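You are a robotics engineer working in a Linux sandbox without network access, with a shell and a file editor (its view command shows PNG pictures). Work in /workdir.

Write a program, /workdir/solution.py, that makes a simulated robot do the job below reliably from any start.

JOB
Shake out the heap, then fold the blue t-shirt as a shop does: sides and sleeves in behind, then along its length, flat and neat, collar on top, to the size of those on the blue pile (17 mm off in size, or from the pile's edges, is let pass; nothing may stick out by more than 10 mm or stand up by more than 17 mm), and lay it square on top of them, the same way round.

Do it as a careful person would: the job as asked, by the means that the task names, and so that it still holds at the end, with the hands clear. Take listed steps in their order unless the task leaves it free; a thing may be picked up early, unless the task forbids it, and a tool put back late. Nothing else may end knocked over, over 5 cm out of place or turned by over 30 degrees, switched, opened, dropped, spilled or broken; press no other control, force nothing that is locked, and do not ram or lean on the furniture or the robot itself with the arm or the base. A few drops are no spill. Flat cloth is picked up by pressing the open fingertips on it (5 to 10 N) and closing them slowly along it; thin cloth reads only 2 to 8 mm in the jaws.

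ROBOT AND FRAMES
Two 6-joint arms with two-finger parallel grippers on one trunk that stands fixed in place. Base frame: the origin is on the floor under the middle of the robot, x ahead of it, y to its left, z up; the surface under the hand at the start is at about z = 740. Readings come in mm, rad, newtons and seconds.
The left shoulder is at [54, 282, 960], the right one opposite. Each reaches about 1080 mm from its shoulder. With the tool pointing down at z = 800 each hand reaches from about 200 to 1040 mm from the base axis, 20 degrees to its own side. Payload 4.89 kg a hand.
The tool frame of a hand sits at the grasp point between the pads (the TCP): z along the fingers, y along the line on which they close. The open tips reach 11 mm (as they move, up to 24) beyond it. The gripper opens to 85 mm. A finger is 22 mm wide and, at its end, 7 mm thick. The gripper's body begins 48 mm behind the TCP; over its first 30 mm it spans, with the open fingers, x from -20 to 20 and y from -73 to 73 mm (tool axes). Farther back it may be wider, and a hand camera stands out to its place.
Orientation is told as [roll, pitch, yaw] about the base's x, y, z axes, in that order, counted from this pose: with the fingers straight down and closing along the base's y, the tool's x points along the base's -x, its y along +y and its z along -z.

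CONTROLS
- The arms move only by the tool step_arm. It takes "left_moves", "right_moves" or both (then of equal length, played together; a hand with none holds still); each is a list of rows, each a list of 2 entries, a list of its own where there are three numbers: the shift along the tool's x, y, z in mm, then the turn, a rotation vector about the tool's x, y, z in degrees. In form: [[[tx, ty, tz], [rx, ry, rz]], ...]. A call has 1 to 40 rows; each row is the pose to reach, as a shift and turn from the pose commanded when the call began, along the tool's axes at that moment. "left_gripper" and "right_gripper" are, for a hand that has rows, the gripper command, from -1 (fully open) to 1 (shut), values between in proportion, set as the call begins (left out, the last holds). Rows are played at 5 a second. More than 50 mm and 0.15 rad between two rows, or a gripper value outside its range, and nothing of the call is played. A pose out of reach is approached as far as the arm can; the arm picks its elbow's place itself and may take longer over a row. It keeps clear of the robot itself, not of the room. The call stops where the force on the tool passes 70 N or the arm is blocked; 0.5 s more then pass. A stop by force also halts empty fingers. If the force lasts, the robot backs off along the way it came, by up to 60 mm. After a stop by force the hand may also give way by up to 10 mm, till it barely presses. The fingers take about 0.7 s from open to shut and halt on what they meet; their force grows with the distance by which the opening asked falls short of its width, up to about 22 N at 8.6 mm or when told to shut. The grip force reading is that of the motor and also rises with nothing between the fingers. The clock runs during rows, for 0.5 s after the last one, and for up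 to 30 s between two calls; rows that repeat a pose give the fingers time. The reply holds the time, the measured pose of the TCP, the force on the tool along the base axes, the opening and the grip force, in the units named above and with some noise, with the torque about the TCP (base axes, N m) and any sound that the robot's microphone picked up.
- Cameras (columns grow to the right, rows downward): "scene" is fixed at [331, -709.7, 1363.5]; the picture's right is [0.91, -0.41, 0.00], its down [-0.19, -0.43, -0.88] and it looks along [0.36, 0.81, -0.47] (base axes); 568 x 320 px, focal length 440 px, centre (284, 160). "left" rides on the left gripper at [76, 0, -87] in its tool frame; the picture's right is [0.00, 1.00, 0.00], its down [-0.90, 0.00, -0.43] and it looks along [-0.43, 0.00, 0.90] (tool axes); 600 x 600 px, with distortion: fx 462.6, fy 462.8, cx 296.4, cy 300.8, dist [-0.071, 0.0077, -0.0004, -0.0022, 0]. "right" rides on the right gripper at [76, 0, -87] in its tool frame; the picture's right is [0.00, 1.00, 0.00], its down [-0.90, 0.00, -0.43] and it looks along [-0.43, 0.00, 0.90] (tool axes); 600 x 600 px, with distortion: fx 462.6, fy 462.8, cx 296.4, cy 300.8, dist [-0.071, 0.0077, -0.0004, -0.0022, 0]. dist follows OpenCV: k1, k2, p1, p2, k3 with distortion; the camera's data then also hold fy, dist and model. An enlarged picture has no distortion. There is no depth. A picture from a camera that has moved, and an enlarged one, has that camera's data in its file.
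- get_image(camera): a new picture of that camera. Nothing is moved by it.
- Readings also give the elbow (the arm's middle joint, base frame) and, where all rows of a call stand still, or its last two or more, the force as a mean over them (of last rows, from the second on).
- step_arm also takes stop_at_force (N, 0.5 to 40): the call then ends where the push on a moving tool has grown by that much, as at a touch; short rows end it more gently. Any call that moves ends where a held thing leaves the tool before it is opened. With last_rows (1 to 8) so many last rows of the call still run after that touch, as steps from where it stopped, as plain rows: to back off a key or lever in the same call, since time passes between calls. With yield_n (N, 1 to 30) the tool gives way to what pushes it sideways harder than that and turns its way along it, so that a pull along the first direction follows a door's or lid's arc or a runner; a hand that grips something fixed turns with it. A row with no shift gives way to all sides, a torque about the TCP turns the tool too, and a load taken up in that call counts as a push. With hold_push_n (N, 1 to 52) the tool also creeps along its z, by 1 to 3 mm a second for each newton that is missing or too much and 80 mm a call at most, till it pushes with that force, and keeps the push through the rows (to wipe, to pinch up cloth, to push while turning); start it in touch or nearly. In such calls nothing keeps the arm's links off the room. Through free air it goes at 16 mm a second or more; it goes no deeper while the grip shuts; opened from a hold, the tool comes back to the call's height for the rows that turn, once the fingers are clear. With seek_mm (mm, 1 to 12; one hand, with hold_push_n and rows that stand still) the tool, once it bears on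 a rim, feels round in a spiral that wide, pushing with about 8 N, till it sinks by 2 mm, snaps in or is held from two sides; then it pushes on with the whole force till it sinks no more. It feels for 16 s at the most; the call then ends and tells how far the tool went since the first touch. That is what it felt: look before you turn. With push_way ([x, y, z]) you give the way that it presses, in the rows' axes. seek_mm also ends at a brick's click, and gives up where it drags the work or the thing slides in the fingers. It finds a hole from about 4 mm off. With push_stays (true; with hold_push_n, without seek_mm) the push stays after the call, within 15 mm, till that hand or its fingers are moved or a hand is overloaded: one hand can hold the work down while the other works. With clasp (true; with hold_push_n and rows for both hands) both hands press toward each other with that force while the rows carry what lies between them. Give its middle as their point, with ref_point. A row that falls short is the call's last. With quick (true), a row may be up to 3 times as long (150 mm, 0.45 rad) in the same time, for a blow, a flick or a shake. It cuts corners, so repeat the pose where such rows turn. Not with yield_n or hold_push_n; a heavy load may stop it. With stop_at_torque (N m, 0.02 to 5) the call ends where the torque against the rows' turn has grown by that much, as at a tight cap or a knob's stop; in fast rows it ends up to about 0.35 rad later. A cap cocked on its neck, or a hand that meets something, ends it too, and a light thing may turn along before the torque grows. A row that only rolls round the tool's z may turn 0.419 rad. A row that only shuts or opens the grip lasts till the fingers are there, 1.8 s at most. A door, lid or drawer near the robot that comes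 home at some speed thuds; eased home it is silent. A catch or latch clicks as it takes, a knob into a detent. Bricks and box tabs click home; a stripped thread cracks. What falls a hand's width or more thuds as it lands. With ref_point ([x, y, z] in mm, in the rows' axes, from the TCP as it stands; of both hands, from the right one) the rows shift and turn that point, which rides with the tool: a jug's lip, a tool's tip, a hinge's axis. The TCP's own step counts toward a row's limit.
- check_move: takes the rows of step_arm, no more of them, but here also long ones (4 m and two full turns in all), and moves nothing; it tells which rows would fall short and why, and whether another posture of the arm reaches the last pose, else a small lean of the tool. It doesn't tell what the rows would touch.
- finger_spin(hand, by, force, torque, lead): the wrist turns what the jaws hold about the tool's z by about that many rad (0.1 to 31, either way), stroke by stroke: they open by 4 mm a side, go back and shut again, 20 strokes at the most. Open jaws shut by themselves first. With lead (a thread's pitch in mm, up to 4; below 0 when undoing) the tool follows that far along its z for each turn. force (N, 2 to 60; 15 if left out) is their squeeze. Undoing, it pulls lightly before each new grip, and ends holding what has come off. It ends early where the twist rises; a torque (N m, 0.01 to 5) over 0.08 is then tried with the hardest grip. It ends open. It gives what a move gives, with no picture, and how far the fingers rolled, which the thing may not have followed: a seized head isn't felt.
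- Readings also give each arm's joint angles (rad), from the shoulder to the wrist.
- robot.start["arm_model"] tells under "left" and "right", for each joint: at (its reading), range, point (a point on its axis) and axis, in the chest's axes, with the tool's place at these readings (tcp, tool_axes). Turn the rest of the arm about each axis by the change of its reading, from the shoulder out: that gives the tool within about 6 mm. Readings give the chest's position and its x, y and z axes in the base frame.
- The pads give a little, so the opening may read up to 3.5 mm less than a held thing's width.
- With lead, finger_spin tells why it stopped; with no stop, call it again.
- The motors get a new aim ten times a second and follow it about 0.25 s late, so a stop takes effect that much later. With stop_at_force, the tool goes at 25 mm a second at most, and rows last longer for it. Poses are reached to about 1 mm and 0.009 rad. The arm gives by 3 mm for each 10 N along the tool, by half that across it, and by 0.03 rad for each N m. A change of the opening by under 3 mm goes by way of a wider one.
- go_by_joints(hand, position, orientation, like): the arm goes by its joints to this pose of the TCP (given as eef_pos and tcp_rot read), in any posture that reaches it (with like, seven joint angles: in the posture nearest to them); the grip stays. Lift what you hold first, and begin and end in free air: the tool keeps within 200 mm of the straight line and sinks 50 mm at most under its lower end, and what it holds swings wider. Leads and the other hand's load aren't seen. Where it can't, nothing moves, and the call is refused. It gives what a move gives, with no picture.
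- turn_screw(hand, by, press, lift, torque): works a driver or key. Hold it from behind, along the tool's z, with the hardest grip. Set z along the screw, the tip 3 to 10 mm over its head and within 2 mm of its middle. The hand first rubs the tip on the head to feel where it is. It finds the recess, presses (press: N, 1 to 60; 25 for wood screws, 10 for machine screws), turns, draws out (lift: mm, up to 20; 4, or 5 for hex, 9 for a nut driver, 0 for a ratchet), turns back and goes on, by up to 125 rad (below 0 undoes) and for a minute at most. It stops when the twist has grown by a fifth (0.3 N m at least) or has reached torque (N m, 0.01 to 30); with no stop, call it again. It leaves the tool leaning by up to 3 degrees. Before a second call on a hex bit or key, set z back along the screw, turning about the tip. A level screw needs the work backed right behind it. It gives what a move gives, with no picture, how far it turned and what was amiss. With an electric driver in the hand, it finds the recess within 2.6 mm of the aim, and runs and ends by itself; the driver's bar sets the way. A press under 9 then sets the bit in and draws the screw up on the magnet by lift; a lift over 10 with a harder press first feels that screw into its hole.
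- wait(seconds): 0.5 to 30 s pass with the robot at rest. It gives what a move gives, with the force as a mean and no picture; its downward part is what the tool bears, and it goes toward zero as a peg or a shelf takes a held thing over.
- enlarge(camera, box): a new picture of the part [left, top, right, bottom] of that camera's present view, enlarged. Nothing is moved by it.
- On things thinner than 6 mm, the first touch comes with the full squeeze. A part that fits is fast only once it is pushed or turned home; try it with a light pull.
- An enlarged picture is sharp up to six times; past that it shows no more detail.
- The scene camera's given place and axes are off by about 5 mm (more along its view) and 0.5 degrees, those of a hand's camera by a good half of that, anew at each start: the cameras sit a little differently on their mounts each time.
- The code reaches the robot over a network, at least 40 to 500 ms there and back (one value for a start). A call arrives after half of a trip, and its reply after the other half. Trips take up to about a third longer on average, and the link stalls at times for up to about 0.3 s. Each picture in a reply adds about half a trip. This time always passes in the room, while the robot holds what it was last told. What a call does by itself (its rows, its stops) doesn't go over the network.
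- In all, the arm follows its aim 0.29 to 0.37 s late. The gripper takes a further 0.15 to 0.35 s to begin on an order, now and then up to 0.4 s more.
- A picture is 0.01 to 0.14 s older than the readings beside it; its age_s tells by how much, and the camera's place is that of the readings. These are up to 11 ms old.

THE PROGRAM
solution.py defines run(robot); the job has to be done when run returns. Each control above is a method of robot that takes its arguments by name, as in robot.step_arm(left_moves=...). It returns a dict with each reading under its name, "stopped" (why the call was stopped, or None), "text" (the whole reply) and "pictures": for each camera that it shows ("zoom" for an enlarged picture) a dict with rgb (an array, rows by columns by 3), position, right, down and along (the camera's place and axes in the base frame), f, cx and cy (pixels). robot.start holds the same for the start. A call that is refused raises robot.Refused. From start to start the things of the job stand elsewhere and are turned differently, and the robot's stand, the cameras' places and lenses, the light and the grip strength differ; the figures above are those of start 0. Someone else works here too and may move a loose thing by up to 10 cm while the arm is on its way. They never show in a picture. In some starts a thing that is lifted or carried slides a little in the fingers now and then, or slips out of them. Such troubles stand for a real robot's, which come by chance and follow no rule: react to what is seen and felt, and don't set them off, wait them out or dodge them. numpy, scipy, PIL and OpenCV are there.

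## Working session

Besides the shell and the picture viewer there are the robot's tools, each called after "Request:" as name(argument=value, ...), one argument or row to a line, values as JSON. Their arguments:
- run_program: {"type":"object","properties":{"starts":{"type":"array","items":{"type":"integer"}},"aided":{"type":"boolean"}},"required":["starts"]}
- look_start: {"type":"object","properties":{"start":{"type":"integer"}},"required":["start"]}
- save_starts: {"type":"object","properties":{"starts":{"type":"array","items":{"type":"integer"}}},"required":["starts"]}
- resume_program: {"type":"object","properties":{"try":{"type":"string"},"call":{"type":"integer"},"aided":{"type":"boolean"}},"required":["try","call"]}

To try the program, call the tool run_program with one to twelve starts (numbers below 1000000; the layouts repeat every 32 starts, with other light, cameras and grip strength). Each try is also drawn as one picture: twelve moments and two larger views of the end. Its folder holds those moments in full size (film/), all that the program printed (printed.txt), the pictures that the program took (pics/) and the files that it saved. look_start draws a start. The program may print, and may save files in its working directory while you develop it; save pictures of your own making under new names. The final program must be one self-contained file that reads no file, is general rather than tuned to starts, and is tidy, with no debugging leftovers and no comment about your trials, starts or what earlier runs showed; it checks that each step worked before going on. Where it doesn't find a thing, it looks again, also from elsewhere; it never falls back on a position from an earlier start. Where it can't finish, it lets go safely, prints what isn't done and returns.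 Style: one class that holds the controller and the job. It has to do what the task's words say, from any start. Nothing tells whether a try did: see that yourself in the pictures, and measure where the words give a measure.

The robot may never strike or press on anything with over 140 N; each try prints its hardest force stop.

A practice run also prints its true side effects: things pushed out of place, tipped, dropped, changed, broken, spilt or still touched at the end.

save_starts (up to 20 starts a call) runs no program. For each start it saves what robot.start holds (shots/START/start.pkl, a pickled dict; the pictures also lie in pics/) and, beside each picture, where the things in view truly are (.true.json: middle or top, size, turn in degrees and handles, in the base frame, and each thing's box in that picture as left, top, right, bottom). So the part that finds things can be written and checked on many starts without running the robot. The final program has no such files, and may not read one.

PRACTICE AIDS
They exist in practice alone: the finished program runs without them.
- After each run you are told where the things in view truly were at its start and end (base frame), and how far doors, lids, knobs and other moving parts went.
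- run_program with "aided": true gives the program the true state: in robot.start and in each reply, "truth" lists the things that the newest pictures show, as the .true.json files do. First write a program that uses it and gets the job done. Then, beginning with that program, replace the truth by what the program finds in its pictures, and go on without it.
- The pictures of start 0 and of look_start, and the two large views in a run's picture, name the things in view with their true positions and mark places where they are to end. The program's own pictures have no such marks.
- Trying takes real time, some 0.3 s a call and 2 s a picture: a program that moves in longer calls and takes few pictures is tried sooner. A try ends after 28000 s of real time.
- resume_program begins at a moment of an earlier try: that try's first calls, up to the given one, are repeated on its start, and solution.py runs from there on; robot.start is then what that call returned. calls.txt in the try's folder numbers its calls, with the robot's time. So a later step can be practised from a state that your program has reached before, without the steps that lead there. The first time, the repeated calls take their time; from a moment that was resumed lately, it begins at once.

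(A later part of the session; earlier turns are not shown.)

```bash
cd /workdir; sed -n 820,1200p dev/main.py; cat dev/m1.py; cat dev/build.sh
```

```text
            points = to_table(frame, np.array(places) + (inward * deeper, 0))
            if not np.isfinite(points).all():
                break
            points = points[np.argsort(-points[:, 1])]
            across = unit(points[0] - points[1])
            targets = self.grasp_poses(points, [normal(across)] * 2, slack, height) if across[1] > 0.35 else None
            if targets:
                return targets
        return None

    def open_by_edge(self, view, outline, targets, spot, level, short=0.0):
        """Takes two places of the hem or the shoulders (at u = level), shakes the shirt and lays it in the spot."""
        if not self.pinch(targets, view):
            return
        way, span = spot[1] * np.sign(level - LENGTH / 2), self.span()
        end, hang = to_table(spot, (level, 0)), max(level, LENGTH - level) - 6
        top = self.abreast(end - way * (hang - 50), way, span / 2 - 2, hang + 75)
        self.laid_in = spot
        if not (self.carry(self.hoist(HANDS, outline.mean(0), hang + 75) + [top]) and self.tauten(span + 30, 6)
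                and self.shake(HANDS) and self.drape(end, way, hang, short)):
            self.put_down()

    def open_by_hem(self, view, outline, frame):
        targets = self.edge_poses(frame, [(self.edge(outline, frame, v, False) + 6, v) for v in (145, -145)], 1, 0.9)
        if targets:
            self.open_by_edge(view, outline, targets, self.passing_spot(), 6, short=25)
        return bool(targets)

    def shoulder(self, outline, frame, side):
        """Where to pinch that shoulder: as far out as its seam lies open; by the collar if it is folded in."""
        seam_u, seam_v = np.array(YOKE[1::-1] + SLEEVE[:1:-1]).T
        for v in range(145, 100, -10):
            u = self.edge(outline, frame, side * v, True)
            if u > np.interp(v, seam_v, seam_u) - (22 if v > 120 else 55):
                return min(u - 6, 392), side * v
        return self.edge(outline, frame, side * 62, True), side * 62

    def open_by_shoulders(self, view, outline, frame, places, height=0.0):
        self.note("shoulders", np.array(places).ravel())  #DBG
        targets = self.edge_poses(frame, places, -1, 1.2, height)
        if targets:
            self.open_by_edge(view, outline, targets, self.folding_spot(), np.mean(places, 0)[0])
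        return bool(targets)

    def unfold(self, view, outline, frame, height=0.0):
        """Takes a folded shirt on both sides of its collar and lets it fall open."""
        ends = [self.edge(outline, frame, v, True) for v in (66, -66)]
        frame = (to_table(frame, (np.mean(ends) + 10 - LENGTH, 0)), frame[1])
        places = [(self.edge(outline, frame, v, True) - 14, v) for v in (66, -66)]
        if not self.open_by_shoulders(view, outline, frame, places, height) and height:
            self.open_by_one_tip(view, outline, height)

    def open_sleeves(self, view, outline, frame):
        """Draws both cuffs out along the table if a sleeve lies tucked in; False where that is not called for."""
        cuffs = {side: self.cuff(outline, frame, side) for side in sorted((1, -1), key=lambda s: -s * frame[1][0])}
        if to_frame(frame, outline)[:, 0].max() < 400 or not any(175 < v < 230 for _, v in cuffs.values()):
            return False
        places = [self.within(outline, to_table(frame, (u, side * v))) for side, (u, v) in cuffs.items()]
        targets = self.grasp_poses(places, [frame[1]] * 2, 0.9) if abs(frame[1][0]) > 0.5 else None
        self.note("cuffs", np.ravel(list(cuffs.values())), bool(targets))  #DBG
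        if targets and self.pinch(targets, view, 32):
            ends = [to_table(frame, (u + np.clip(312 - u, -25, 35), side * max(v - 8, 236 * (v > 172))))
                    for side, (u, v) in cuffs.items()]
            across = unit(ends[0] - ends[1])
            if self.carry([self.offset(HANDS, height=18)]):
                self.carry([self.eased({h: pose(end, 22, targets[h][3]) for h, end in zip(HANDS, ends)})], stop_at_force=3)
                self.log("drawn")  #DBG
                self.carry([{h: shifted(self.aim[h], -8 * SIDE[h] * across, -10) for h in HANDS}])
            self.release(HANDS, 24)
        return bool(targets)

    def lies_ready(self, outline, frame, tries):
        """Whether the open shirt is fit to be folded; a little less is asked after each try."""
        sleeve, body = self.flaws(outline, frame)
        clear = sample(self.room, to_table(frame, mirrored(BODY))).min() > -12
        return clear and frame[1][0] < -0.85 and sleeve > 4000 - 700 * tries and body < 13 + 2 * tries

    def next_step(self, view, outline, frame, yoke, steps):
        """Does the step that opens the shirt best, and names it. frame and yoke are None where not made out."""
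        last, lays = steps[-1], [step for step in steps if step != "sleeves"]
        shoulders = yoke and [self.shoulder(outline, yoke, side) for side in (1, -1)]
        bare = yoke and min(abs(v) for _, v in shoulders) > 120 and lays[-2:] != ["shoulders"] * 2
        if frame and last != "sleeves" and steps[-6:].count("sleeves") < 2 and self.open_sleeves(view, outline, frame):
            return "sleeves"
        if yoke and (bare or last in ("hem", "sleeves")) and self.open_by_shoulders(view, outline, yoke, shoulders):
            return "shoulders"
        if frame and lays[-3:] != ["hem"] * 3 and self.open_by_hem(view, outline, frame):
            return "hem"
        if yoke and last != "cuffs" and self.open_by_cuffs(view, outline, yoke):
            return "cuffs"
        if last not in ("none", "hem") and self.open_by_corners(view, outline):
            return "hem"
        if lays[-3:] != ["tips"] * 3 and self.open_by_tips(view, outline, vary=last != "none"):
            return "tips"
        self.open_by_one_tip(view, outline)
        return "one tip"

    def shake_out(self):
        """Spreads the shirt face down, collar near and sleeves open; gives its view, outline and frame."""
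        steps, tries = ["none"], 0
        while len(steps) < 30:
            view, outline = self.find_shirt(650 if len(steps) > 1 or self.laid_in else 450)
            state, frame = self.recognise(outline)
            guess = frame or self.laid_in
            yoke = guess and self.find_yoke(outline, guess)
            face_up = self.is_print(view, region(outline)).sum() > 800
            if state == "flat" and not face_up and steps[-1] not in ("hem", "sleeves"):
                if self.lies_ready(outline, frame, tries):
                    return view, outline, (frame[0], unit(to_table(yoke or frame, (LENGTH, 0)) - frame[0]))
                tries += 1
            if not yoke and state and (state == "flat" or steps[-1] == "sleeves"):
                yoke = (to_table(frame, (min(to_frame(frame, outline)[:, 0].max() - LENGTH, 0), 0)), frame[1])
            if state == "flat" and abs(frame[1][0]) > 0.5 and face_up != (frame[1][0] > 0):
                self.open_by_one_tip(view, outline)
                steps.append("one tip")
            else:
                steps.append(self.next_step(view, outline, frame, yoke, steps))
            self.log("step " + steps[-1])  #DBG
        raise RuntimeError("the shirt would not lie flat")

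    # ---------------------------------------------------------------- folding

    def corner_move(self, outline, frame, side, line):
        """(start, end, landing height) that fold the corner of the hem in along that line."""
        u = np.nan_to_num(self.edge(outline, frame, side * 135, False)) + 14
        local = to_frame(frame, outline) * (1, side)
        v = local[np.abs(local[:, 0] - u - 18) < 18, 1].max(initial=100) - 7
        return (*to_table(frame, [(u, side * v), (u + 2, side * (2 * line - v + 5))]), 14)

    def cuff_move(self, outline, frame, side, line, reach):
        """The same for the cuff, which lay that far out while the shirt was flat."""
        u, v = self.cuff(outline, frame, side) - (0, 12)
        end = max(u, CUFF[0]), side * (2 * line - (max(v, reach - 12) + CUFF[1]) / 2 + 5)
        return (*to_table(frame, [(u, side * v), end]), 16 if side > 0 else 22)

    def fold_poses(self, moves):
        """{hand: (grasp pose, move)} for one move or for two at once; None if the hands cannot do them."""
        if len(moves) == 1:
            start, end, _ = moves[0]
            hand = self.nearest_hand(start, end)
            target = self.grasp_pose(hand, start, end - start, 0.0, slack=0.9)
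            return None if target is None else {hand: (target, moves[0])}
        cuff, corner = moves
        moves = [corner, cuff] if cuff[0][1] + cuff[1][1] < -100 else [cuff, corner]
        targets = self.grasp_poses([start for start, _, _ in moves], [end - start for start, end, _ in moves], 0.6)
        ends = self.eased({h: pose(end, 0) for h, (_, end, _) in zip(HANDS, moves)})
        if not targets or any(np.linalg.norm(q[4:]) > 0.95 for q in ends.values()):
            return None
        return {h: (targets[h], move) for h, move in zip(HANDS, moves)}

    def turn_over(self, view, plan):
        """Pinches an edge of the cloth and carries it over in an arc; False if it could not be taken."""
        inward = plan and unit(sum(end - start for _, (start, end, _) in plan.values()))
        if not plan or not self.pinch({h: target for h, (target, _) in plan.items()}, view, 30, inward=inward):
            return False
        ways = {h: (self.aim[h][:2], end - self.aim[h][:2], landing, target[3]) for h, (target, (_, end, landing)) in plan.items()}
        arc = [self.eased({h: pose(start + way * share, 2 + np.linalg.norm(way) * rise + (landing - 2) * settle, yaw)
                           for h, (start, way, landing, yaw) in ways.items()})
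               for share, rise, settle in ((0.1, 0.25, 0), (0.28, 0.42, 0), (0.5, 0.485, 0), (0.72, 0.4, 0.3), (0.9, 0.2, 0.8), (1, 0, 1))]
        arc[-1] = {h: shifted(q, height=14 * np.sin(np.linalg.norm(q[4:]))) for h, q in arc[-1].items()}
        self.carry(arc, step=30, rest=1)
        self.log("over")  #DBG
        self.release(list(plan), 18, 26 * inward)
        return True

    def fold_side(self, view, outline, frame, side, line):
        """Folds a side in along the line (its distance at the STATIONS); gives the new view and outline, or None.

        Both hands take cuff and corner at once where they reach; else one takes the corner first.
        """
        corner, reach = self.corner_move(outline, frame, side, line[0]), self.cuff(outline, frame, side)[1]
        plan = self.fold_poses([self.cuff_move(outline, frame, side, line[1], reach), corner]) if side < 0 else None
        if not plan:
            if not self.turn_over(view, self.fold_poses([corner])):
                return None
            view, outline = self.find_shirt(600, 6)
            plan = self.fold_poses([self.cuff_move(outline, frame, side, line[1], reach)])
        return self.find_shirt(600, 6) if self.turn_over(view, plan) else None

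    def profile(self, outline, frame, last=400):  #DBG
        u, v = to_frame(frame, outline).T  #DBG
        rows = [v[np.abs(u - a) < 5] for a in range(15, last, 40)]  #DBG
        self.note("profile", np.array([r.max() if len(r) else 0 for r in rows]).round(), np.array([r.min() if len(r) else 0 for r in rows]).round())  #DBG

    def fold_sides(self, view, outline, frame):
        """Folds both sides and sleeves in; gives the strip's view, outline and frame, or None if it is not neat."""
        self.laid_in = frame
        seen = self.fold_side(view, outline, frame, 1, FOLD_LINE)
        if not seen:
            return None
        first, stray = self.border(seen[1], frame, 1, 375)
        self.note("first side", first, stray)  #DBG
        self.profile(seen[1], frame)  #DBG
        if np.abs(first - FOLD_LINE).max() < 18 + self.leeway and stray < 13 + self.leeway:
            seen = self.fold_side(*seen, frame, -1, 2 * FOLD_LINE - first) or self.find_shirt()
            self.profile(seen[1], frame)  #DBG
            strip, widths, stray = self.centred(seen[1], frame, 375)
            self.note("widths", widths, stray)  #DBG
            if (np.abs(widths - STRIP_WIDTH) < vec(20, 15) + self.leeway).all() and stray < 13 + self.leeway:
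                self.laid_in = strip
                return (*seen, strip)
        self.unfold(*seen, frame)
        return None

    def fold_length(self, view, outline, frame):
        """Carries the hem over to the shoulders with both hands; gives the fold's frame, or None.

        The hem first goes straight up, which draws the collar out to where both arms have room.
        """
        targets = self.edge_poses(frame, [(self.edge(outline, frame, v, False) + 8, v) for v in (65, -65)], 1, 0.3, 2)
        if not targets or not self.pinch(targets, view, 38):
            self.unfold(*self.find_shirt(), frame)
            return None
        neck = to_frame(frame, outline)[:, 0].max()
        flap = {h: neck - PACKET_LENGTH - to_frame(frame, q[:2])[0] for h, q in targets.items()}

        def arc(*stages):
            return [self.eased({h: shifted(q, frame[1] * (share * flap[h] + onward), z) for h, q in targets.items()})
                    for share, onward, z in stages]

        if not self.carry(arc((0, 5, 50), (0, 0, 165), (0.3, 0, 165), (0.65, 0, 160), (1.1, 0, 120)), step=30, rest=1):
            self.release(HANDS)
            return None
        seen = [to_frame(frame, o) for h in HANDS for o in outlines(self.is_blue(self.top_view(self.picture(h), 6, False)), 1500)]
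        drawn = np.clip(neck - max((o[np.abs(o[:, 1]) < 80, 0].max(initial=0) for o in seen), default=0), 30, 130)
        self.note("hem fold", list(flap.values()), neck, "drawn", drawn, [neck - o[np.abs(o[:, 1]) < 80, 0].max(initial=0) for o in seen])  #DBG
        self.carry(arc((2, -drawn - 68, 78), (2, -drawn - 46, 43), (2, -drawn - 30, 22)), step=25, rest=1)
        self.log("hem over")  #DBG
        self.release(HANDS, 20, 24 * frame[1])
        self.seen_at = to_table(frame, (neck - drawn - PACKET_LENGTH / 2, 0))
        return to_table(frame, (neck - drawn - PACKET_LENGTH, 0)), frame[1]

    # ---------------------------------------------------------------- stacking

    def measure_pile(self, hand):
        for _ in range(3):
            piles = self.pile_in(self.top_view(self.look(self.pile[0], 420, hand), PILE_HEIGHT - 3))
            piles = [pile for pile in piles if np.linalg.norm(pile[0] - self.pile[0]) < 40]
            if piles:
                self.pile = piles[0]
                self.note("pile", self.pile[0], np.degrees(bearing(self.pile[1])))  #DBG
                return
            self.find_pile()
        raise RuntimeError("the blue pile is not to be seen")

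    def measure_packet(self, hand, frame):
        """The packet's view, its frame, the places to pinch its fold and its length; None if it is not neat."""
        pic = self.look(to_table(frame, (PACKET_LENGTH / 2, 0)), 420, hand)
        view = self.top_view(pic, 12)
        outline = self.on_table(self.chart(pic, view, 12))
        if outline is None:
            return None
        self.show_view(view, outline)  #DBG
        fold = np.nan_to_num(np.median([self.edge(outline, frame, v, False) for v in range(-60, 61, 15)]), nan=99)
        frame, _, stray = self.centred(outline, (to_table(frame, (fold, 0)), frame[1]), 170)
        u, v = to_frame(frame, outline).T
        length = min(PACKET_LENGTH - fold, u.max())
        filled = cv2.contourArea(np.float32(outline)) / (np.ptp(u) * np.ptp(v))
        self.note("packet", length, PACKET_LENGTH - fold, u.max(), "width", np.ptp(v), stray, filled)  #DBG
        self.profile(outline, frame, 220)  #DBG
        errors = length - PACKET_LENGTH, u.max() - length - 8, np.ptp(v) - PILE_WIDTH - 5, stray
        if np.abs(errors).max() > 30 or filled < 0.72:
            return None
        return view, frame, [(self.edge(outline, frame, v, False) + 10, v) for v in (66, -66)], length

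    def follow_pile(self, hand):
        """With the packet hanging over it, looks whether the pile has been moved."""
        for pile in self.pile_in(self.top_view(self.picture(hand), PILE_HEIGHT - 3, fingers_open=False)):
            self.note("pile under the hands", to_frame(self.pile, pile[0]), np.degrees(wrap(bearing(pile[1]) - bearing(self.pile[1]))))  #DBG
            if 15 < np.linalg.norm(pile[0] - self.pile[0]) < 130:
                self.pile = pile

    def transfer(self, hand, frame, length, height):
        """Lifts the packet, held by its fold, and draws it over the pile so that it lands face up."""
        half, end = self.span() / 2 + 1, 20 - length / 2

        def over(*stages):
            return [self.abreast(to_table(self.pile, (u, 0)), -self.pile[1], half, z) for u, z in stages]

        rise = [self.abreast(to_table(frame, (u, 0)), frame[1], half, z) for u, z in ((35, 80 + height), (110, 185 + height), (150, 295))]
        self.laid_in = None
        done = self.carry(rise + over((120, 295)), step=35, rest=1)
        if done:
            self.follow_pile(hand)
            done = self.carry(over((165, 285), (160, 235), (70, 205), (0, 150), (end + 45, 92), (end + 20, 70), (end, 60)), step=22, rest=1)
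        if not done and self.holding():
            self.put_down()
            return False
        self.log("on pile")  #DBG
        self.release(HANDS, 30)
        return done or not self.fell_on_table(hand)

    def fell_on_table(self, hand):
        pic = self.look((self.pile[0] + self.seen_at) / 2, 720, hand)
        outline = self.on_table(self.chart(pic, self.top_view(pic, 4), 4))
        if outline is not None:
            self.seen_at = outline.mean(0)
        return outline is not None

    def misfit(self, outline):
        """How far the packet is shifted on the pile, how far its worst edge is off, and how far its sides bulge."""
        u, v = to_frame(self.pile, outline).T
        near = np.nan_to_num(np.median([self.edge(outline, self.pile, line, False) for line in range(-60, 61, 15)]))
        sides = [np.array([np.max(side * v[np.abs(u - station) < 8], initial=0) for station in np.linspace(near + 22, u.max() - 26, 12)])
                 for side in (1, -1)]
        half = vec(PILE_LENGTH, PILE_WIDTH) / 2
        over, under = vec(u.max(), np.median(sides[0])) - half, vec(-near, np.median(sides[1])) - half
        bulge = max((side - np.linspace(side[0], side[-1], len(side))).max() for side in sides)
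        self.note("RESULT edges", over, under, "bulge", bulge, "proud", (np.abs([u, v]).max(1) - half).max())  #DBG
        return np.maximum(over, 0) - np.maximum(under, 0), (np.abs([u, v]).max(1) - half).max(), bulge

    def stack(self, frame):
        """Lays the packet on the pile and checks it there: lays it anew if it is askew, takes it off if it is untidy."""
        hand = self.nearest_hand(frame[0], to_table(self.pile, (150, 0)))
        self.measure_pile(hand)
        packet = self.measure_packet(hand, frame)
        if not packet:
            return False
        view, frame, places, length = packet
        for height in (0, PILE_HEIGHT, PILE_HEIGHT):
            targets = self.edge_poses(frame, places, 1, 0.0, height + 8)
            if not targets or not self.pinch(targets, view, 46):
                if height:
                    continue
                return False
            if not self.transfer(hand, frame, length, height):
                return False
            pic = self.look(self.pile[0], 420, hand)
            self.show_result(pic)  #DBG
            view = self.top_view(pic, PILE_HEIGHT + 17)
            outline = min(outlines(self.is_blue(view), 20000), key=lambda o: np.linalg.norm(o.mean(0) - self.pile[0]), default=None)
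            if outline is None:
                return False
            printed = self.pile_in(self.top_view(pic, PILE_HEIGHT + 24))
            if not printed:
                self.open_by_one_tip(view, outline, PILE_HEIGHT)
                return False
            shift, proud, bulge = self.misfit(outline)
            turn = wrap(bearing(printed[0][1]) - bearing(self.pile[1]))
            self.note("RESULT misfit", shift, np.degrees(turn), proud, bulge)  #DBG
            axis = heading(bearing(self.pile[1]) + turn * (abs(turn) > 0.12))
            frame, places = (to_table(self.pile, shift) - axis * PILE_LENGTH / 2, axis), [(10, 66), (10, -66)]
            if bulge > 13 + self.leeway:
                break
            if np.abs(shift).max() < 13 and abs(turn) < 0.09 + self.leeway / 100 and proud < 14 + self.leeway:
                return True
        if self.leeway == LEEWAYS[-1]:
            raise RuntimeError("the shirt lies on the pile, but not as neatly as the others")
        self.unfold(view, outline, frame, PILE_HEIGHT + 8)
        return False

    # ---------------------------------------------------------------- the job

    def fold_and_stack(self):
        self.find_pile()
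        for self.leeway in LEEWAYS:
            strip = self.fold_sides(*self.shake_out())
            fold = strip and self.fold_length(*strip)
            if fold and self.stack(fold):
                return
            self.log("step again")  #DBG
        raise RuntimeError("the shirt would not fold neatly")

    def run(self):
        try:
            self.fold_and_stack()
        except (RuntimeError, self.robot.Refused) as trouble:
            print(f"The job is not done: {trouble}.")
            if self.holding():
                self.put_down()
        self.move([{h: self.parked(h) for h in HANDS}], grip=85)


def run(robot):
    ShirtFolder(robot).run()
def main(job):
    log, misfit = job.log, job.misfit
    t0 = job.state["time_s"]
    def limited(tag):
        log(tag)
        if tag.startswith("step") and job.state["time_s"] > t0 + 480: raise RuntimeError("time")
    job.log = limited
    def strict(*a):
        shift, proud, bulge = misfit(*a)
        if job.state["time_s"] < t0 + 295:
            print("    RESULT misfit (forced redo)", shift.round(), proud.round(1), bulge.round(1))
            bulge = 40.0
        return shift, proud, bulge
    job.misfit = strict
    job.run()
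    job.finale()
cd /workdir; cat dev/main.py dev/debug.py dev/$1.py > solution.py; python3 -m py_compile solution.py
```

```bash
cd /workdir; cat dev/debug.py; cat dev/sum.sh; cat dev/res.py; cat dev/t_first.py; cat dev/strip.py; ls dev
```

```text
import sys, time, traceback
sys.stdout = open("log.txt", "w", buffering=1)


class Tap:
    """Passes calls on and keeps the newest truth."""
    def __init__(self, robot):
        self._r = robot; self.start = robot.start; self.Refused = robot.Refused; self.truth = {}; self.calls = 0
        self.keep(robot.start)
    def keep(self, reply):
        for t in reply.get("truth", []) or []:
            self.truth[t["name"] + (str(round(t["centre"][2] / 21)) if t["name"].startswith("folded") else "")] = t
        return reply
    def __getattr__(self, name):
        def call(**k):
            self.calls += 1
            return self.keep(getattr(self._r, name)(**k))
        return call


class Debug(ShirtFolder):
    def __init__(self, robot):
        self.t0 = time.time(); self.shots = 0
        super().__init__(Tap(robot))
    def note(self, *a):
        print("   ", *[np.round(x, 2) if isinstance(x, (float, np.floating, np.ndarray, list)) else x for x in a])
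    def log(self, tag):
        s = self.state
        print(f"[{s['time_s']:.0f}s r{time.time() - self.t0:.0f} c{self.robot.calls}] {tag}",
              *[f"{h[0]}:{np.round(self.measured(h)[:3] - [0, 0, TABLE]).astype(int).tolist()} L{np.linalg.norm(self.aim[h][4:]):.2f} F{s[h + '_ft_force']} w{s[h + '_grip_width']} g{s[h + '_finger_force']}" for h in HANDS])
    def heard(self, short):
        if short:
            extra = [l for l in self.state["text"].split("\n") if not l.startswith(("left_", "right_", "chest", "time", "left j", "right j", "stops so"))]
            if "changed by as much" in str(self.state["stopped"]): return
            print("    SHORT c", self.robot.calls, self.state["stopped"], str(extra)[:300] if not self.state["stopped"] else "")
    def hanging(self):
        if not self.robot.truth or self.laid_in is None or self.shots > 6: return
        self.robot.get_image(camera="scene"); t = self.robot.truth.get("blue t-shirt")
        print("    hanging z", [round(p[2] - TABLE) for p in t["own_corners"]], round(t["neck"][2] - TABLE), "hand", round(self.aim["left"][2] - TABLE), "size", t.get("size"), "top", t["top_z"] - TABLE)
    def shirt(self):
        t = self.robot.truth.get("blue t-shirt")
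        if t:
            print("    truth top", t["top_z"] - TABLE, "open", t["lies_open"], "c", t["centre"], "own", np.array(t["own_corners"]).astype(int).tolist(), "neck", t["neck"])
    def show_view(self, view, outline):
        self.shots += 1
        c = cells((outline.min(0) + outline.max(0)) / 2)
        im = cv2.copyMakeBorder(view[..., ::-1], 300, 300, 300, 300, 0)[c[0]:c[0] + 600, c[1]:c[1] + 600].copy()
        if len(outline) < 200:
            for p in cells(outline) - c + 300: im[p[0], p[1]] = (0, 255, 255)
        cv2.imwrite(f"top{self.shots:02d}.png", im)
        print("    view", self.shots, "c", self.robot.calls, "origin", (c - 300 + MAP_ORIGIN).tolist())
        self.shirt()
    def show_survey(self, views, free):
        im = np.where(views[1] > 0, views[1], views[0])[..., ::-1].copy()
        im[free == 0] //= 2
        shirt = mirrored(BODY + SLEEVE + YOKE)
        self.spots = {"collar near": self.folding_spot(), "collar far": self.passing_spot(), "open": self.open_spot()}
        for k, col in (("collar near", (0, 255, 255)), ("collar far", (0, 255, 0))):
            cv2.polylines(im, [cells(to_table(self.spots[k], shirt))[:, ::-1].copy()], 1, col, 2)
        cv2.polylines(im, [cells(to_table(self.spots["open"], mirrored([(0, 190), (260, 245), (385, 245)])))[:, ::-1].copy()], 1, (255, 0, 255), 2)
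        cv2.polylines(im, [cells(to_table(self.pile, mirrored([(-114, 94), (114, 94), (130, 0)])))[:, ::-1].copy()], 1, (0, 0, 255), 2)
        cv2.imwrite(f"survey{self.shots:02d}.png", im[50:850:2, 200:1800:2])
        self.note("survey pile", self.pile[0], np.degrees(bearing(self.pile[1])), "shirt", self.seen_at, {k: (v[0].tolist(), round(np.degrees(bearing(v[1])))) for k, v in self.spots.items()})
        for k, t in self.robot.truth.items():
            if k.startswith("folded"): self.note("   true", t["centre"], t["yaw"] + 90)
    def show_result(self, pic):
        view = self.top_view(pic, PILE_HEIGHT + 14)
        self.show_view(view, to_table(self.pile, dotted(mirrored([(-114, 0), (-114, 94), (114, 94), (114, 0)]))))
        o = min(outlines(self.is_blue(view), 20000), key=lambda o: np.linalg.norm(o.mean(0) - self.pile[0]))
        u, v = to_frame(self.pile, o).T
        f = lambda a: np.round(a).astype(int).tolist()
        print("    RESULT left", f([v[np.abs(u - a) < 12].max() for a in range(-96, 97, 32)]), "right", f([v[np.abs(u - a) < 12].min() for a in range(-96, 97, 32)]),
              "near", f([u[np.abs(v - a) < 15].min() for a in range(-70, 71, 35)]), "far", f([u[np.abs(v - a) < 15].max() for a in range(-70, 71, 35)]))
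        for fr in self.pile_in(self.top_view(pic, PILE_HEIGHT + 22)):
            self.note("RESULT print", to_frame(self.pile, fr[0]), np.degrees(wrap(bearing(fr[1]) - bearing(self.pile[1]))))
        t, p = self.robot.truth.get("blue t-shirt"), self.robot.truth.get("folded blue t-shirt37")
        if t and p:
            fr = (vec(*p["centre"][:2]), heading(np.radians(p["yaw"] + 90)))
            print("    RESULT true top", t["top_z"] - 781, "corners", f(to_frame(fr, np.array(t["corners"])[:, :2])), "own", f(to_frame(fr, np.array(t["own_corners"])[:, :2])),
                  "neck", f(to_frame(fr, vec(*t["neck"][:2]))), "pile est", f(to_frame(fr, self.pile[0])), round(np.degrees(wrap(bearing(self.pile[1]) - bearing(fr[1]))), 1))
    def finale(self):
        hand = self.nearest_hand(self.pile[0])
        print("    finale from c", self.robot.calls)
        for dy in (-45, 45):
            q = self.view_pose(hand, self.pile[0], 400)
            self.move([{hand: shifted(q, (0, dy))}], grip=85, rest=2); self.picture(hand)
        self.move([{hand: pose(to_table(self.pile, (210, 0)), 130, 0, (-0.8, 0))}], grip=85, rest=2); self.picture(hand)
        self.move([{h: self.parked(h) for h in HANDS}], grip=85)
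        self.robot.get_image(camera="scene")
        self.shirt()
        for k, t in self.robot.truth.items():
            if "blue" in k: print("   ", k, t["centre"], t.get("size"), t.get("yaw"))


def run(robot):
    job = Debug(robot)
    try:
        main(job)
    except Exception:
        traceback.print_exc(file=sys.stdout)
    job.log("end")
# sum.sh run starts...
r=$1; shift
for s in "$@"; do f=runs/${r}_start$s/log.txt; echo "== $s $(grep VARIANT $f)"; grep -E "step |RESULT (true|misfit)|SHORT|Error|put down|first side|widths|packet|not folded" $f | sed -E 's/ l:\[.*//; s/ own .* neck/ neck/; s/ pile est.*//' | cut -c1-170 | tr '\n' ';' | sed -E 's/  +/ /g; s/\[([0-9]+)s r[0-9]+ c([0-9]+)\] step/ \1s c\2/g; s/\.([0-9])[0-9]+/.\1/g'; echo; done
import re,cv2,numpy as np,sys
run=sys.argv[1]; size=int(sys.argv[2]); rows=[]
for s in sys.argv[3:]:
    L=open(f'runs/{run}_start{s}/log.txt').read().split('\n')
    last=None;sel=[];flat=None
    for i,l in enumerate(L):
        m=re.match(r'\s+view (\d+)',l)
        if m: last=int(m.group(1))
        if l.strip().startswith('sleeves ['): flat=last
        if l.strip().startswith('widths'): sel=[flat,last]
        if l.strip().startswith('packet'): sel.append(last)
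        if 'RESULT misfit' in l: sel.append(last); break
    row=[]
    for n,k in enumerate(sel[:4]):
        im=cv2.imread(f'runs/{run}_start{s}/top{k:02d}.png'); h=(280,240,160,150)[n]
        im=cv2.resize(im[300-h:300+h,300-h:300+h],(size,size),interpolation=cv2.INTER_AREA if 2*h>size else cv2.INTER_CUBIC)
        c=size//2; im=np.uint8(np.clip(im*(150/np.median(im[c-40:c+40,c-40:c+40,0])),0,255))
        cv2.putText(im,f'{s}:{k}',(3,14),0,0.5,(0,255,255),1); row.append(im)
    rows.append(np.vstack(row+[np.zeros((size,size,3),'u1')]*(4-len(row))))
cv2.imwrite('view/m.png',np.hstack(rows))
import sys; sys.path.insert(0,'dev')
from t_six import *
ims=[]
for s in sys.argv[2:]:
    d=f'runs/{sys.argv[1]}_start{s}'; L=open(d+'/log.txt').read().split('\n'); ev=[]
    for i,l in enumerate(L):
        m=re.match(r'\s+view (\d+)',l)
        if m: last=int(m.group(1)); tr=L[i+1]
        if l.strip().startswith('sleeves ['): flat=last; T=tr; ev=[]
        if re.search(r'\] (slid|pinched|over)',l): ev.append(l)
        if 'first side' in l: half=last; fs=l.strip(); prof=L[i+1].strip(); n=len(ev)
        if l.strip().startswith('widths'): break
    v=load(d,flat); j=make(v); j.note=lambda *a:None; ol=big(v); st,fr=j.recognise(ol); y=j.find_yoke(ol,fr); fr=(fr[0],unit(to_table(y or fr,(LENGTH,0))-fr[0]))
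    own=np.array(ast.literal_eval(re.search(r'own (\[\[.*\]\])',T).group(1)))[:,:2]; neck=np.array(ast.literal_eval(T.split('neck ')[1]))[:2]
    print(s,fs,'true',to_frame(fr,np.vstack([own,neck])).round().astype(int).tolist()); print('    ',re.sub(r'[. ]+',' ',prof)[:60],end=' ')
    for l in ev[:n]:
        for p in re.findall(r'[lr]:(\[[^\]]*\])',l):
            p=np.array(ast.literal_eval(p))
            if p[2]<60: print(l.split('] ')[1][:2]+str(to_frame(fr,p[:2]).round().astype(int).tolist()).replace(' ',''),end=' ')
    print()
    row=[]
    for k in (half-1,half,last):
        im=load(d,k)[...,::-1].copy()
        for vv in (95,0,-95): cv2.polylines(im,[cells(to_table(fr,[(0,vv),(430,vv)]))[:,::-1].copy()],0,(0,255,255),1)
        u,w=np.meshgrid(np.arange(450,-20,-1.),np.arange(270,-130,-1.),indexing='ij'); P=to_table(fr,np.stack([u,w],-1))-MAP_ORIGIN
        im=cv2.remap(im,P[...,1].astype('f4'),P[...,0].astype('f4'),cv2.INTER_LINEAR); im=np.uint8(np.clip(im*(150/np.median(im[100:400,250:330,0])),0,255))
        im=cv2.resize(im,None,fx=.68,fy=.68,interpolation=cv2.INTER_AREA); cv2.putText(im,f'{s}:{k}',(3,14),0,0.5,(0,255,255),1); row.append(im)
    ims.append(np.vstack(row))
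cv2.imwrite('view/m.png',np.hstack(ims))
import sys,cv2,glob,numpy as np
# strip.py out size first last run starts...   (rows of top views, cropped; negative = from the end)
out,size,a,b,run=sys.argv[1],int(sys.argv[2]),int(sys.argv[3]),int(sys.argv[4]),sys.argv[5]
rows=[]
for s in sys.argv[6:]:
    fs=sorted(glob.glob(f'runs/{run}_start{s}/top*.png'))[a:b or None]; row=[]
    for f in fs:
        im=cv2.imread(f); g=im.astype(int); m=np.uint8((g[...,0]>1.15*g[...,2]+3))
        n,l,st,_=cv2.connectedComponentsWithStats(m); k=1+st[1:,4].argmax()
        h=int(min(300,max(150,max(st[k,2:4])/2+22)))
        im=cv2.resize(im[300-h:300+h,300-h:300+h],(size,size),interpolation=cv2.INTER_AREA if 2*h>size else cv2.INTER_CUBIC)
        im=np.uint8(np.clip(im*(150/max(60,np.median(g[...,0][l==k]))),0,255))
        cv2.putText(im,f'{s}:{f[-6:-4]}',(3,14),0,0.5,(0,255,255),1); row.append(im)
    rows.append(row)
if max(map(len,rows))==1: rows=[[r[0] for r in rows[i:i+4]] for i in range(0,len(rows),4)]
n=max(map(len,rows))
cv2.imwrite(out,np.vstack([np.hstack(r+[np.zeros((size,size,3),'u1')]*(n-len(r))) for r in rows]))
__pycache__
base.py
build.sh
caps.py
core.py
debug.py
e1.py
e2.py
e3.py
e4.py
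e5.py
e6.py
e7.py
e8.py
e9.py
ex.py
head.py
k1.py
k2.py
last.sh
m1.py
main.py
main_v1.py
main_v2.py
main_v3.py
main_v4.py
main_v5.py
main_v6.py
main_v7.py
mock.py
mont.py
off.py
patch1.py
patch2.py
patch3.py
patch4.py
patch5.py
patch6.py
res.py
strip.py
sum.sh
t_drag.py
t_first.py
t_flap.py
t_fold.py
t_free.py
t_hemzoom.py
t_lean.py
t_len.py
t_pair.py
t_pile.py
t_plan.py
t_sh.py
t_six.py
t_skew.py
t_sl.py
t_top.py
t_two.py
tail.py
trymock.py
x1.py
```

```bash
cd /workdir; bash dev/sum.sh 026 128 129 130 131 132 134 | cut -c1-230 | head -230
```

```text
== 128 
 55s c24 tips; 95s c41 hem; 144s c62 tips; 182s c80 hem; 206s c93 sleeves; 250s c113 shoulders; first side [78.0 79.4] 1.6; widths [167.3 186.0] 7.1; packet 220.7 223.5 220.7 width 192.7 2.4 0.8; RESULT true top 34.0 corners [[-10
== 129 
 62s c25 tips; 103s c43 hem; 131s c56 sleeves; 172s c73 shoulders; first side [84.3 86.8 ] 5.2; widths [170.8 186.0] 5.1; packet 216.8 216.8 219.6 width 199.1 2.2 0.8; RESULT true top 38.0 corners [[-117, -88], [105, -88], [96, 75
== 130 
 56s c25 tips; 91s c43 hem; 113s c56 sleeves; 149s c73 shoulders; first side [88.9 97.3] 5.8; widths [161.1 179.7] 5.5; packet 218.2 218.2 218.7 width 186.6 2.6 0.8; RESULT true top 36.0 corners [[-104, -90], [103, -87], [104, 82]
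== 131 
 54s c25 tips; 92s c43 hem; 114s c56 sleeves; 148s c73 shoulders; first side [84.3 97.9] 5.8; widths [168.6 177.7] 5.5; packet 220.5 220.5 222.6 width 191.8 3.6 0.8; RESULT true top 40.0 corners [[-107, 87], [-103, -93], [101, -80
== 132 
 58s c25 tips; 95s c42 hem; 119s c55 sleeves; 158s c73 shoulders; first side [73.2 85.6] 0.9; widths [173.3 187.0] 1.9; packet 212.3 212.3 218.3 width 189.3 1.6 0.9; RESULT true top 41.0 corners [[-114, -79], [109, -92], [84, 82],
== 134 
 59s c24 tips; 95s c42 hem; 123s c57 sleeves; 156s c74 shoulders; first side [74.3 88.9] 5.3; widths [174.3 187.9] 5.5; packet 221.6 224.9 221.6 width 189.0 2.0 0.9; RESULT true top 39.0 corners [[-101, 85], [-106, -94], [109, -91
```

```bash
cd /workdir; for s in 128 129 130 131 132 134 137 142; do echo == $s; grep -E "RESULT|first side|widths|packet" runs/026_start$s/log.txt | cut -c1-260; done; cat dev/t_six.py | head -40
```

```text
== 128
    first side [78.05 79.44] 1.62
    widths [167.38 186.08] 7.16
    packet 220.74 223.55 220.74 width 192.77 2.43 0.87
    RESULT left [97, 96, 94, 92, 93, 91, 87] right [-92, -92, -97, -99, -101, -101, -97] near [-107, -109, -108, -107, -106] far [128, 115, 121, 127, 111]
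    RESULT print [ 26.66 -18.53] -3.86
    RESULT true top 34.0 corners [[-103, 86], [-99, -93], [121, -96], [94, 87]] own [[65, 52], [51, -43], [38, 50], [42, -29]] neck [123, -27] pile est [2, 1] 0.1
    RESULT edges [15.97  1.29] [-4.77  6.28] bulge 7.03 proud 15.97
    RESULT misfit [15.97 -4.99] -3.93 15.97 7.03
    RESULT left [102, 99, 99, 103, 103, 102, 82] right [-91, -93, -95, -99, -102, -103, -102] near [-123, -123, -124, -123, -121] far [111, 102, 103, 111, 95]
    RESULT print [  5.23 -12.77] -2.81
    RESULT true top 33.0 corners [[-118, 91], [-113, -88], [90, -107], [75, 102]] own [[53, 57], [58, -45], [39, 40], [33, -7]] neck [104, -21] pile est [2, 1] 0.1
    RESULT edges [-0.4   9.08] [9.88 6.06] bulge 5.13 proud 11.82
    RESULT misfit [-9.88  3.03] -2.84 11.82 5.13
== 129
    first side [84.39 86.8 ] 5.26
    widths [170.88 186.07] 5.19
    packet 216.89 216.89 219.6 width 199.12 2.26 0.86
    RESULT left [95, 95, 94, 93, 91, 88, 83] right [-97, -95, -96, -96, -95, -93, -91] near [-121, -122, -119, -116, -113] far [121, 112, 112, 121, 107]
    RESULT print [  9.93 -16.63] -2.89
    RESULT true top 38.0 corners [[-117, -88], [105, -88], [96, 75], [-101, 92]] own [[64, 32], [54, -41], [-1, 42], [8, -41]] neck [112, -18] pile est [-4, 1] -0.2
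    RESULT edges [8.92 0.85] [5.51 3.33] bulge 4.32 proud 10.36
    RESULT misfit [ 3.4  -2.48] -2.93 10.36 4.32
== 130
    first side [88.97 97.38] 5.86
    widths [161.15 179.74] 5.57
    packet 218.25 218.25 218.72 width 186.65 2.68 0.88
    RESULT left [92, 93, 93, 94, 97, 97, 89] right [-89, -86, -87, -89, -91, -92, -90] near [-116, -118, -117, -114, -110] far [119, 113, 114, 123, 113]
    RESULT print [14.47 -0.95] -3.43
    RESULT true top 36.0 corners [[-104, -90], [103, -87], [104, 82], [-101, 87]] own [[74, 47], [52, -38], [21, 50], [32, -46]] neck [117, -11] pile est [2, -5] 0.3
    RESULT edges [10.98  1.  ] [ 2.87 -2.63] bulge 7.76 proud 10.98
    RESULT misfit (forced redo) [8. 1.] 11.0 7.8
    RESULT misfit [8.11 1.  ] -3.46 10.98 40.0
== 131
    first side [84.35 97.92] 5.82
    widths [168.68 177.75] 5.53
    packet 220.52 220.52 222.6 width 191.88 3.67 0.86
    RESULT left [92, 93, 95, 97, 99, 98, 94] right [-92, -85, -87, -90, -90, -86, -82] near [-116, -117, -116, -115, -113] far [114, 126, 117, 118, 125]
    RESULT print [12.4   6.18] 0.22
    RESULT true top 40.0 corners [[-107, 87], [-103, -93], [101, -80], [103, 85]] own [[80, 27], [47, -33], [18, 51], [31, -43]] neck [118, 7] pile est [-1, -2] 0.4
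    RESULT edges [13.8   3.51] [ 2.62 -5.15] bulge 6.74 proud 13.8
    RESULT misfit (forced redo) [11.  4.] 13.8 6.7
    RESULT misfit [11.18  3.51] 0.19 13.8 40.0
== 132
    first side [73.29 85.69] 0.92
    widths [173.39 187.09] 1.98
    packet 212.38 212.38 218.33 width 189.3 1.67 0.91
    RESULT left [92, 88, 89, 91, 92, 89, 81] right [-95, -99, -103, -107, -108, -107, -104] near [-120, -124, -126, -125, -121] far [106, 103, 112, 107, 96]
    RESULT print [  1.36 -27.24] -3.65
    RESULT true top 41.0 corners [[-114, -79], [109, -92], [84, 82], [-105, 85]] own [[52, 40], [55, -43], [9, 53], [17, -25]] neck [103, -38] pile est [-4, -1] -0.3
    RESULT edges [ 0.28 -2.06] [10.72 12.67] bulge 6.44 proud 16.47
    RESULT misfit [-10.43 -12.67] -3.63 16.47 6.44
    RESULT left [103, 107, 111, 114, 115, 115, 89] right [-80, -85, -85, -86, -87, -90, -90] near [-107, -110, -115, -119, -119] far [112, 124, 111, 102, 105]
    RESULT print [0.73 2.6 ] 7.3
    RESULT true top 35.0 corners [[-112, 96], [-95, -73], [98, -78], [64, 119]] own [[63, 26], [93, -37], [34, 60], [34, 9]] neck [105, 13] pile est [-4, -1] -0.3
    RESULT edges [11.97 18.97] [ 0.93 -6.17] bulge 30.16 proud 22.79
    RESULT misfit [11.04 18.97] 7.35 22.79 30.16
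== 134
    first side [74.37 88.98] 5.35
    widths [174.33 187.95] 5.59
    packet 221.64 224.96 221.64 width 189.08 2.01 0.9
    RESULT left [92, 93, 92, 94, 97, 96, 91] right [-94, -92, -91, -92, -94, -94, -93] near [-115, -121, -120, -116, -110] far [121, 112, 114, 121, 107]
    RESULT print [ 14.1 -20.4] -4.82
    RESULT true top 39.0 corners [[-101, 85], [-106, -94], [109, -91], [84, 94]] own [[74, 51], [43, -38], [12, 40], [39, -27]] neck [115, -22] pile est [1, 3] -0.1
    RESULT edges [9.24 1.45] [4.98 0.73] bulge 8.22 proud 9.24
    RESULT misfit [4.26 0.72] -4.75 9.24 8.22
== 137
    first side [80.9  99.63] 8.9
    widths [172.26 187.64] 8.5
    packet 224.33 227.73 224.33 width 188.76 1.4 0.89
    RESULT left [94, 91, 92, 91, 91, 91, 86] right [-94, -96, -97, -99, -103, -103, -102] near [-115, -116, -116, -115, -109] far [120, 114, 112, 122, 113]
    RESULT print [ 15.28 -15.45] -4.37
    RESULT true top 35.0 corners [[-97, 89], [-106, -87], [101, -102], [96, 82]] own [[78, 32], [70, -44], [35, 45], [27, -44]] neck [112, -13] pile est [1, -2] -0.4
    RESULT edges [ 9.9  -0.83] [2.66 6.91] bulge 4.18 proud 11.47
    RESULT misfit (forced redo) [ 7. -7.] 11.5 4.2
    RESULT misfit [ 7.24 -6.91] -4.31 11.47 40.0
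    first side [82.08 92.29] 4.47
    widths [168.16 182.1 ] 4.14
    packet 221.26 221.26 221.7 width 188.27 1.52 0.89
    RESULT left [96, 97, 97, 99, 99, 99, 96] right [-86, -85, -89, -91, -92, -93, -91] near [-111, -114, -114, -113, -112] far [121, 117, 107, 120, 112]
    RESULT print [15.23  1.54] -1.43
    RESULT true top 37.0 corners [[-106, 90], [-106, -83], [106, -82], [97, 94]] own [[76, 30], [74, -33], [21, 50], [8, 12]] neck [108, -1] pile est [1, -2] 0.4
    RESULT edges [9.14 5.48] [ 0.74 -1.26] bulge 4.78 proud 9.14
    RESULT misfit [8.4  5.48] -1.38 9.14 4.78
== 142
    first side [85.96 90.45] 5.88
    widths [169.08 173.  ] 6.99
    packet 216.25 216.25 219.2 width 189.19 1.52 0.86
    RESULT left [92, 95, 97, 106, 110, 106, 90] right [-90, -86, -85, -84, -84, -83, -76] near [-113, -115, -115, -115, -114] far [113, 122, 110, 105, 110]
    RESULT print [17.46  9.46] -0.17
    RESULT true top 38.0 corners [[-108, -90], [107, -74], [91, 89], [-109, 82]] own [[72, 59], [62, -32], [5, 55], [3, -40]] neck [107, 12] pile est [0, -2] 0.1
    RESULT edges [10.1   4.24] [ 2.24 -7.57] bulge 20.36 proud 17.89
    RESULT misfit (forced redo) [8. 4.] 17.9 20.4
    RESULT misfit [7.86 4.24] -0.18 17.89 40.0
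    first side [82.44 88.19] 5.28
    widths [166.64 181.5 ] 5.28
    packet 218.65 218.65 220.14 width 182.42 3.03 0.91
    RESULT left [90, 90, 92, 94, 95, 95, 91] right [-90, -92, -93, -94, -98, -99, -97] near [-110, -116, -115, -113, -109] far [120, 122, 110, 123, 117]
    RESULT print [16.71 -3.98] -3.01
    RESULT true top 41.0 corners [[-104, -85], [99, -98], [108, 87], [-101, 84]] own [[66, 26], [46, -30], [7, 4], [8, -7]] neck [113, -1] pile est [0, -2] -0.0
    RESULT edges [10.97  0.79] [0.1  2.39] bulge 4.45 proud 10.97
    RESULT misfit [10.86 -1.61] -2.98 10.97 4.45
import sys,glob,re,cv2,numpy as np,pickle,ast
src=open('dev/main.py').read(); exec(src)
class J(ShirtFolder):
    def note(s,*a): print('   ',*[np.round(x,1) if isinstance(x,(float,np.ndarray,np.floating)) else x for x in a])
    def log(s,t):
        if t in('slid','pinched','over'): print(t,{h:np.round(s.aim[h],1).tolist() for h in HANDS})
    def heard(s,x): pass
    def hanging(s): pass
    def show_view(s,*a): pass
    def still_there(s,*a): return True
sys.path.insert(0,'dev')
from mock import Mock
def load(d,k):
    L=open(d+'/log.txt').read()
    o=np.array(ast.literal_eval(re.search(rf'view {k} c \d+ origin (\[.*\])',L).group(1)))
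    im=cv2.imread(d+f'/top{k:02d}.png')[...,::-1]
    view=np.zeros(MAP_SHAPE+(3,),'u1'); c=cells(o)
    if c[0]<0: im=im[-c[0]:]; c[0]=0
    view[c[0]:c[0]+im.shape[0],c[1]:c[1]+600]=im
    return view
def make(view):
    j=J(Mock(lambda n:(view,view*0))); j.room=np.full(MAP_SHAPE,50,'f4'); j.pile=(vec(400,500),vec(1,0)); j.room[:150]=-20; j.room[640:]=-20
    return j
def big(view): return outlines(J.is_blue(view),20000)[0]
if __name__=='__main__':
    d='runs/025_start96'; flat=load(d,5); j=make(flat); ol=big(flat); st,fr=j.recognise(ol)
    j.turn_over(flat,j.fold_poses([j.corner_move(ol,fr,1,85)]))
    j.turn_over(flat,j.fold_poses([j.cuff_move(ol,fr,-1,95,245),j.corner_move(ol,fr,-1,85)]))
    strip=load(d,8); j.unfold(strip,big(strip),fr)
    ims=[]
    for s,k in ((96,11),(96,12),(96,13),(97,10),(97,11),(97,14),(100,11),(100,13),(102,11),(102,12),(109,10),(109,14)):
        view=load(f'runs/025_start{s}',k); ol=big(view); j=make(view); j.note=j.log=lambda *a:None
        got=[]; j.pinch=lambda t,*a,**k:(got.append(t),True)[1]; j.holding=lambda h=HANDS:list(h)
        state,frame=j.recognise(ol); ax=heading(np.pi+0.3)
        guess=frame or (ol.mean(0)-ax*215,ax); yoke=j.find_yoke(ol,guess)
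        print(s,k,state,bool(yoke),j.next_step(view,ol,frame,yoke,['none','tips'] if k==14 or s==100 and k==13 else ['none']))
        im=view[...,::-1].copy()
        for q in got[0].values(): 
            p=cells(q[:2]); y=axes(q)[:2,1]*18; cv2.line(im,tuple((p-y).astype(int)[::-1].tolist()),tuple((p+y).astype(int)[::-1].tolist()),(0,255,255),3)
        c=cells(ol.mean(0)); ims.append(cv2.resize(cv2.copyMakeBorder(im,300,300,300,300,0)[c[0]+20:c[0]+580,c[1]+20:c[1]+580],(300,300)))
```

```bash
cd /workdir; python3 dev/res.py 026 230 128 129 130 131 132 134 137 142
```

```text
(no output)
```

View /workdir/view/m.png

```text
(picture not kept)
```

```bash
cd /workdir; cat dev/t_top.py; for s in 128 129 130 131 132 134 137 142; do echo -n "$s: "; grep -E "truth top" runs/026_start$s/log.txt | awk '{printf "%d ", $3}'; echo; done; ls runs/026_start128/pics | tail -12
```

```text
import re,glob,ast,sys,numpy as np
for run in sys.argv[1:]:
  for f in sorted(glob.glob(f'runs/{run}_start*/log.txt')):
    L=open(f).read().split('\n'); top=None; out=[]
    for l in L:
        m=re.match(r'\s+truth top (\S+)',l)
        if m: top=m.group(1)
        t=l.strip()
        if t.startswith('sleeves ['): out=['flat',top]
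        if t.startswith('first side'): out+=['one',top]
        if t.startswith('widths'): out+=['strip',top,re.search(r'\[.*\]',t).group(0)]
        if t.startswith('packet'): out+=['packet',top,'w',t.split()[5]]
        if 'RESULT left' in t:
            a=[ast.literal_eval(x) for x in re.findall(r'\[.*?\]',t)]; ext=(max(a[0]),min(a[1]),min(a[2]),max(a[3]))
        if 'RESULT true' in t:
            o=ast.literal_eval(re.search(r'own (\[.*?\]\])',t).group(1))
            print(f[5:-8].replace('_start',':'),*out,'PILE',t.split()[3],ext,'hem',o[:2],'cuffs',o[2:]); break
128: 73 27 37 32 25 45 24 27 27 27 33 40 75 74 74 
129: 73 29 61 30 35 30 26 36 44 79 79 
130: 73 32 29 26 21 27 27 33 45 77 36 27 34 34 35 31 30 
131: 73 38 35 29 21 27 27 40 42 81 35 29 32 31 24 33 
132: 73 27 33 19 18 27 31 31 51 82 76 38 32 37 24 
134: 73 29 29 23 22 26 26 29 44 80 80 
137: 73 32 37 32 19 27 27 22 37 42 76 49 32 32 36 25 27 27 25 37 41 78 78 
142: 73 29 34 29 28 28 28 35 43 79 33 32 34 31 27 28 35 39 44 82 82 
229_right.json
229_right.png
234_right.json
234_right.png
238_right.json
238_right.png
240_right.json
240_right.png
242_right.json
242_right.png
244_scene.json
244_scene.png
```

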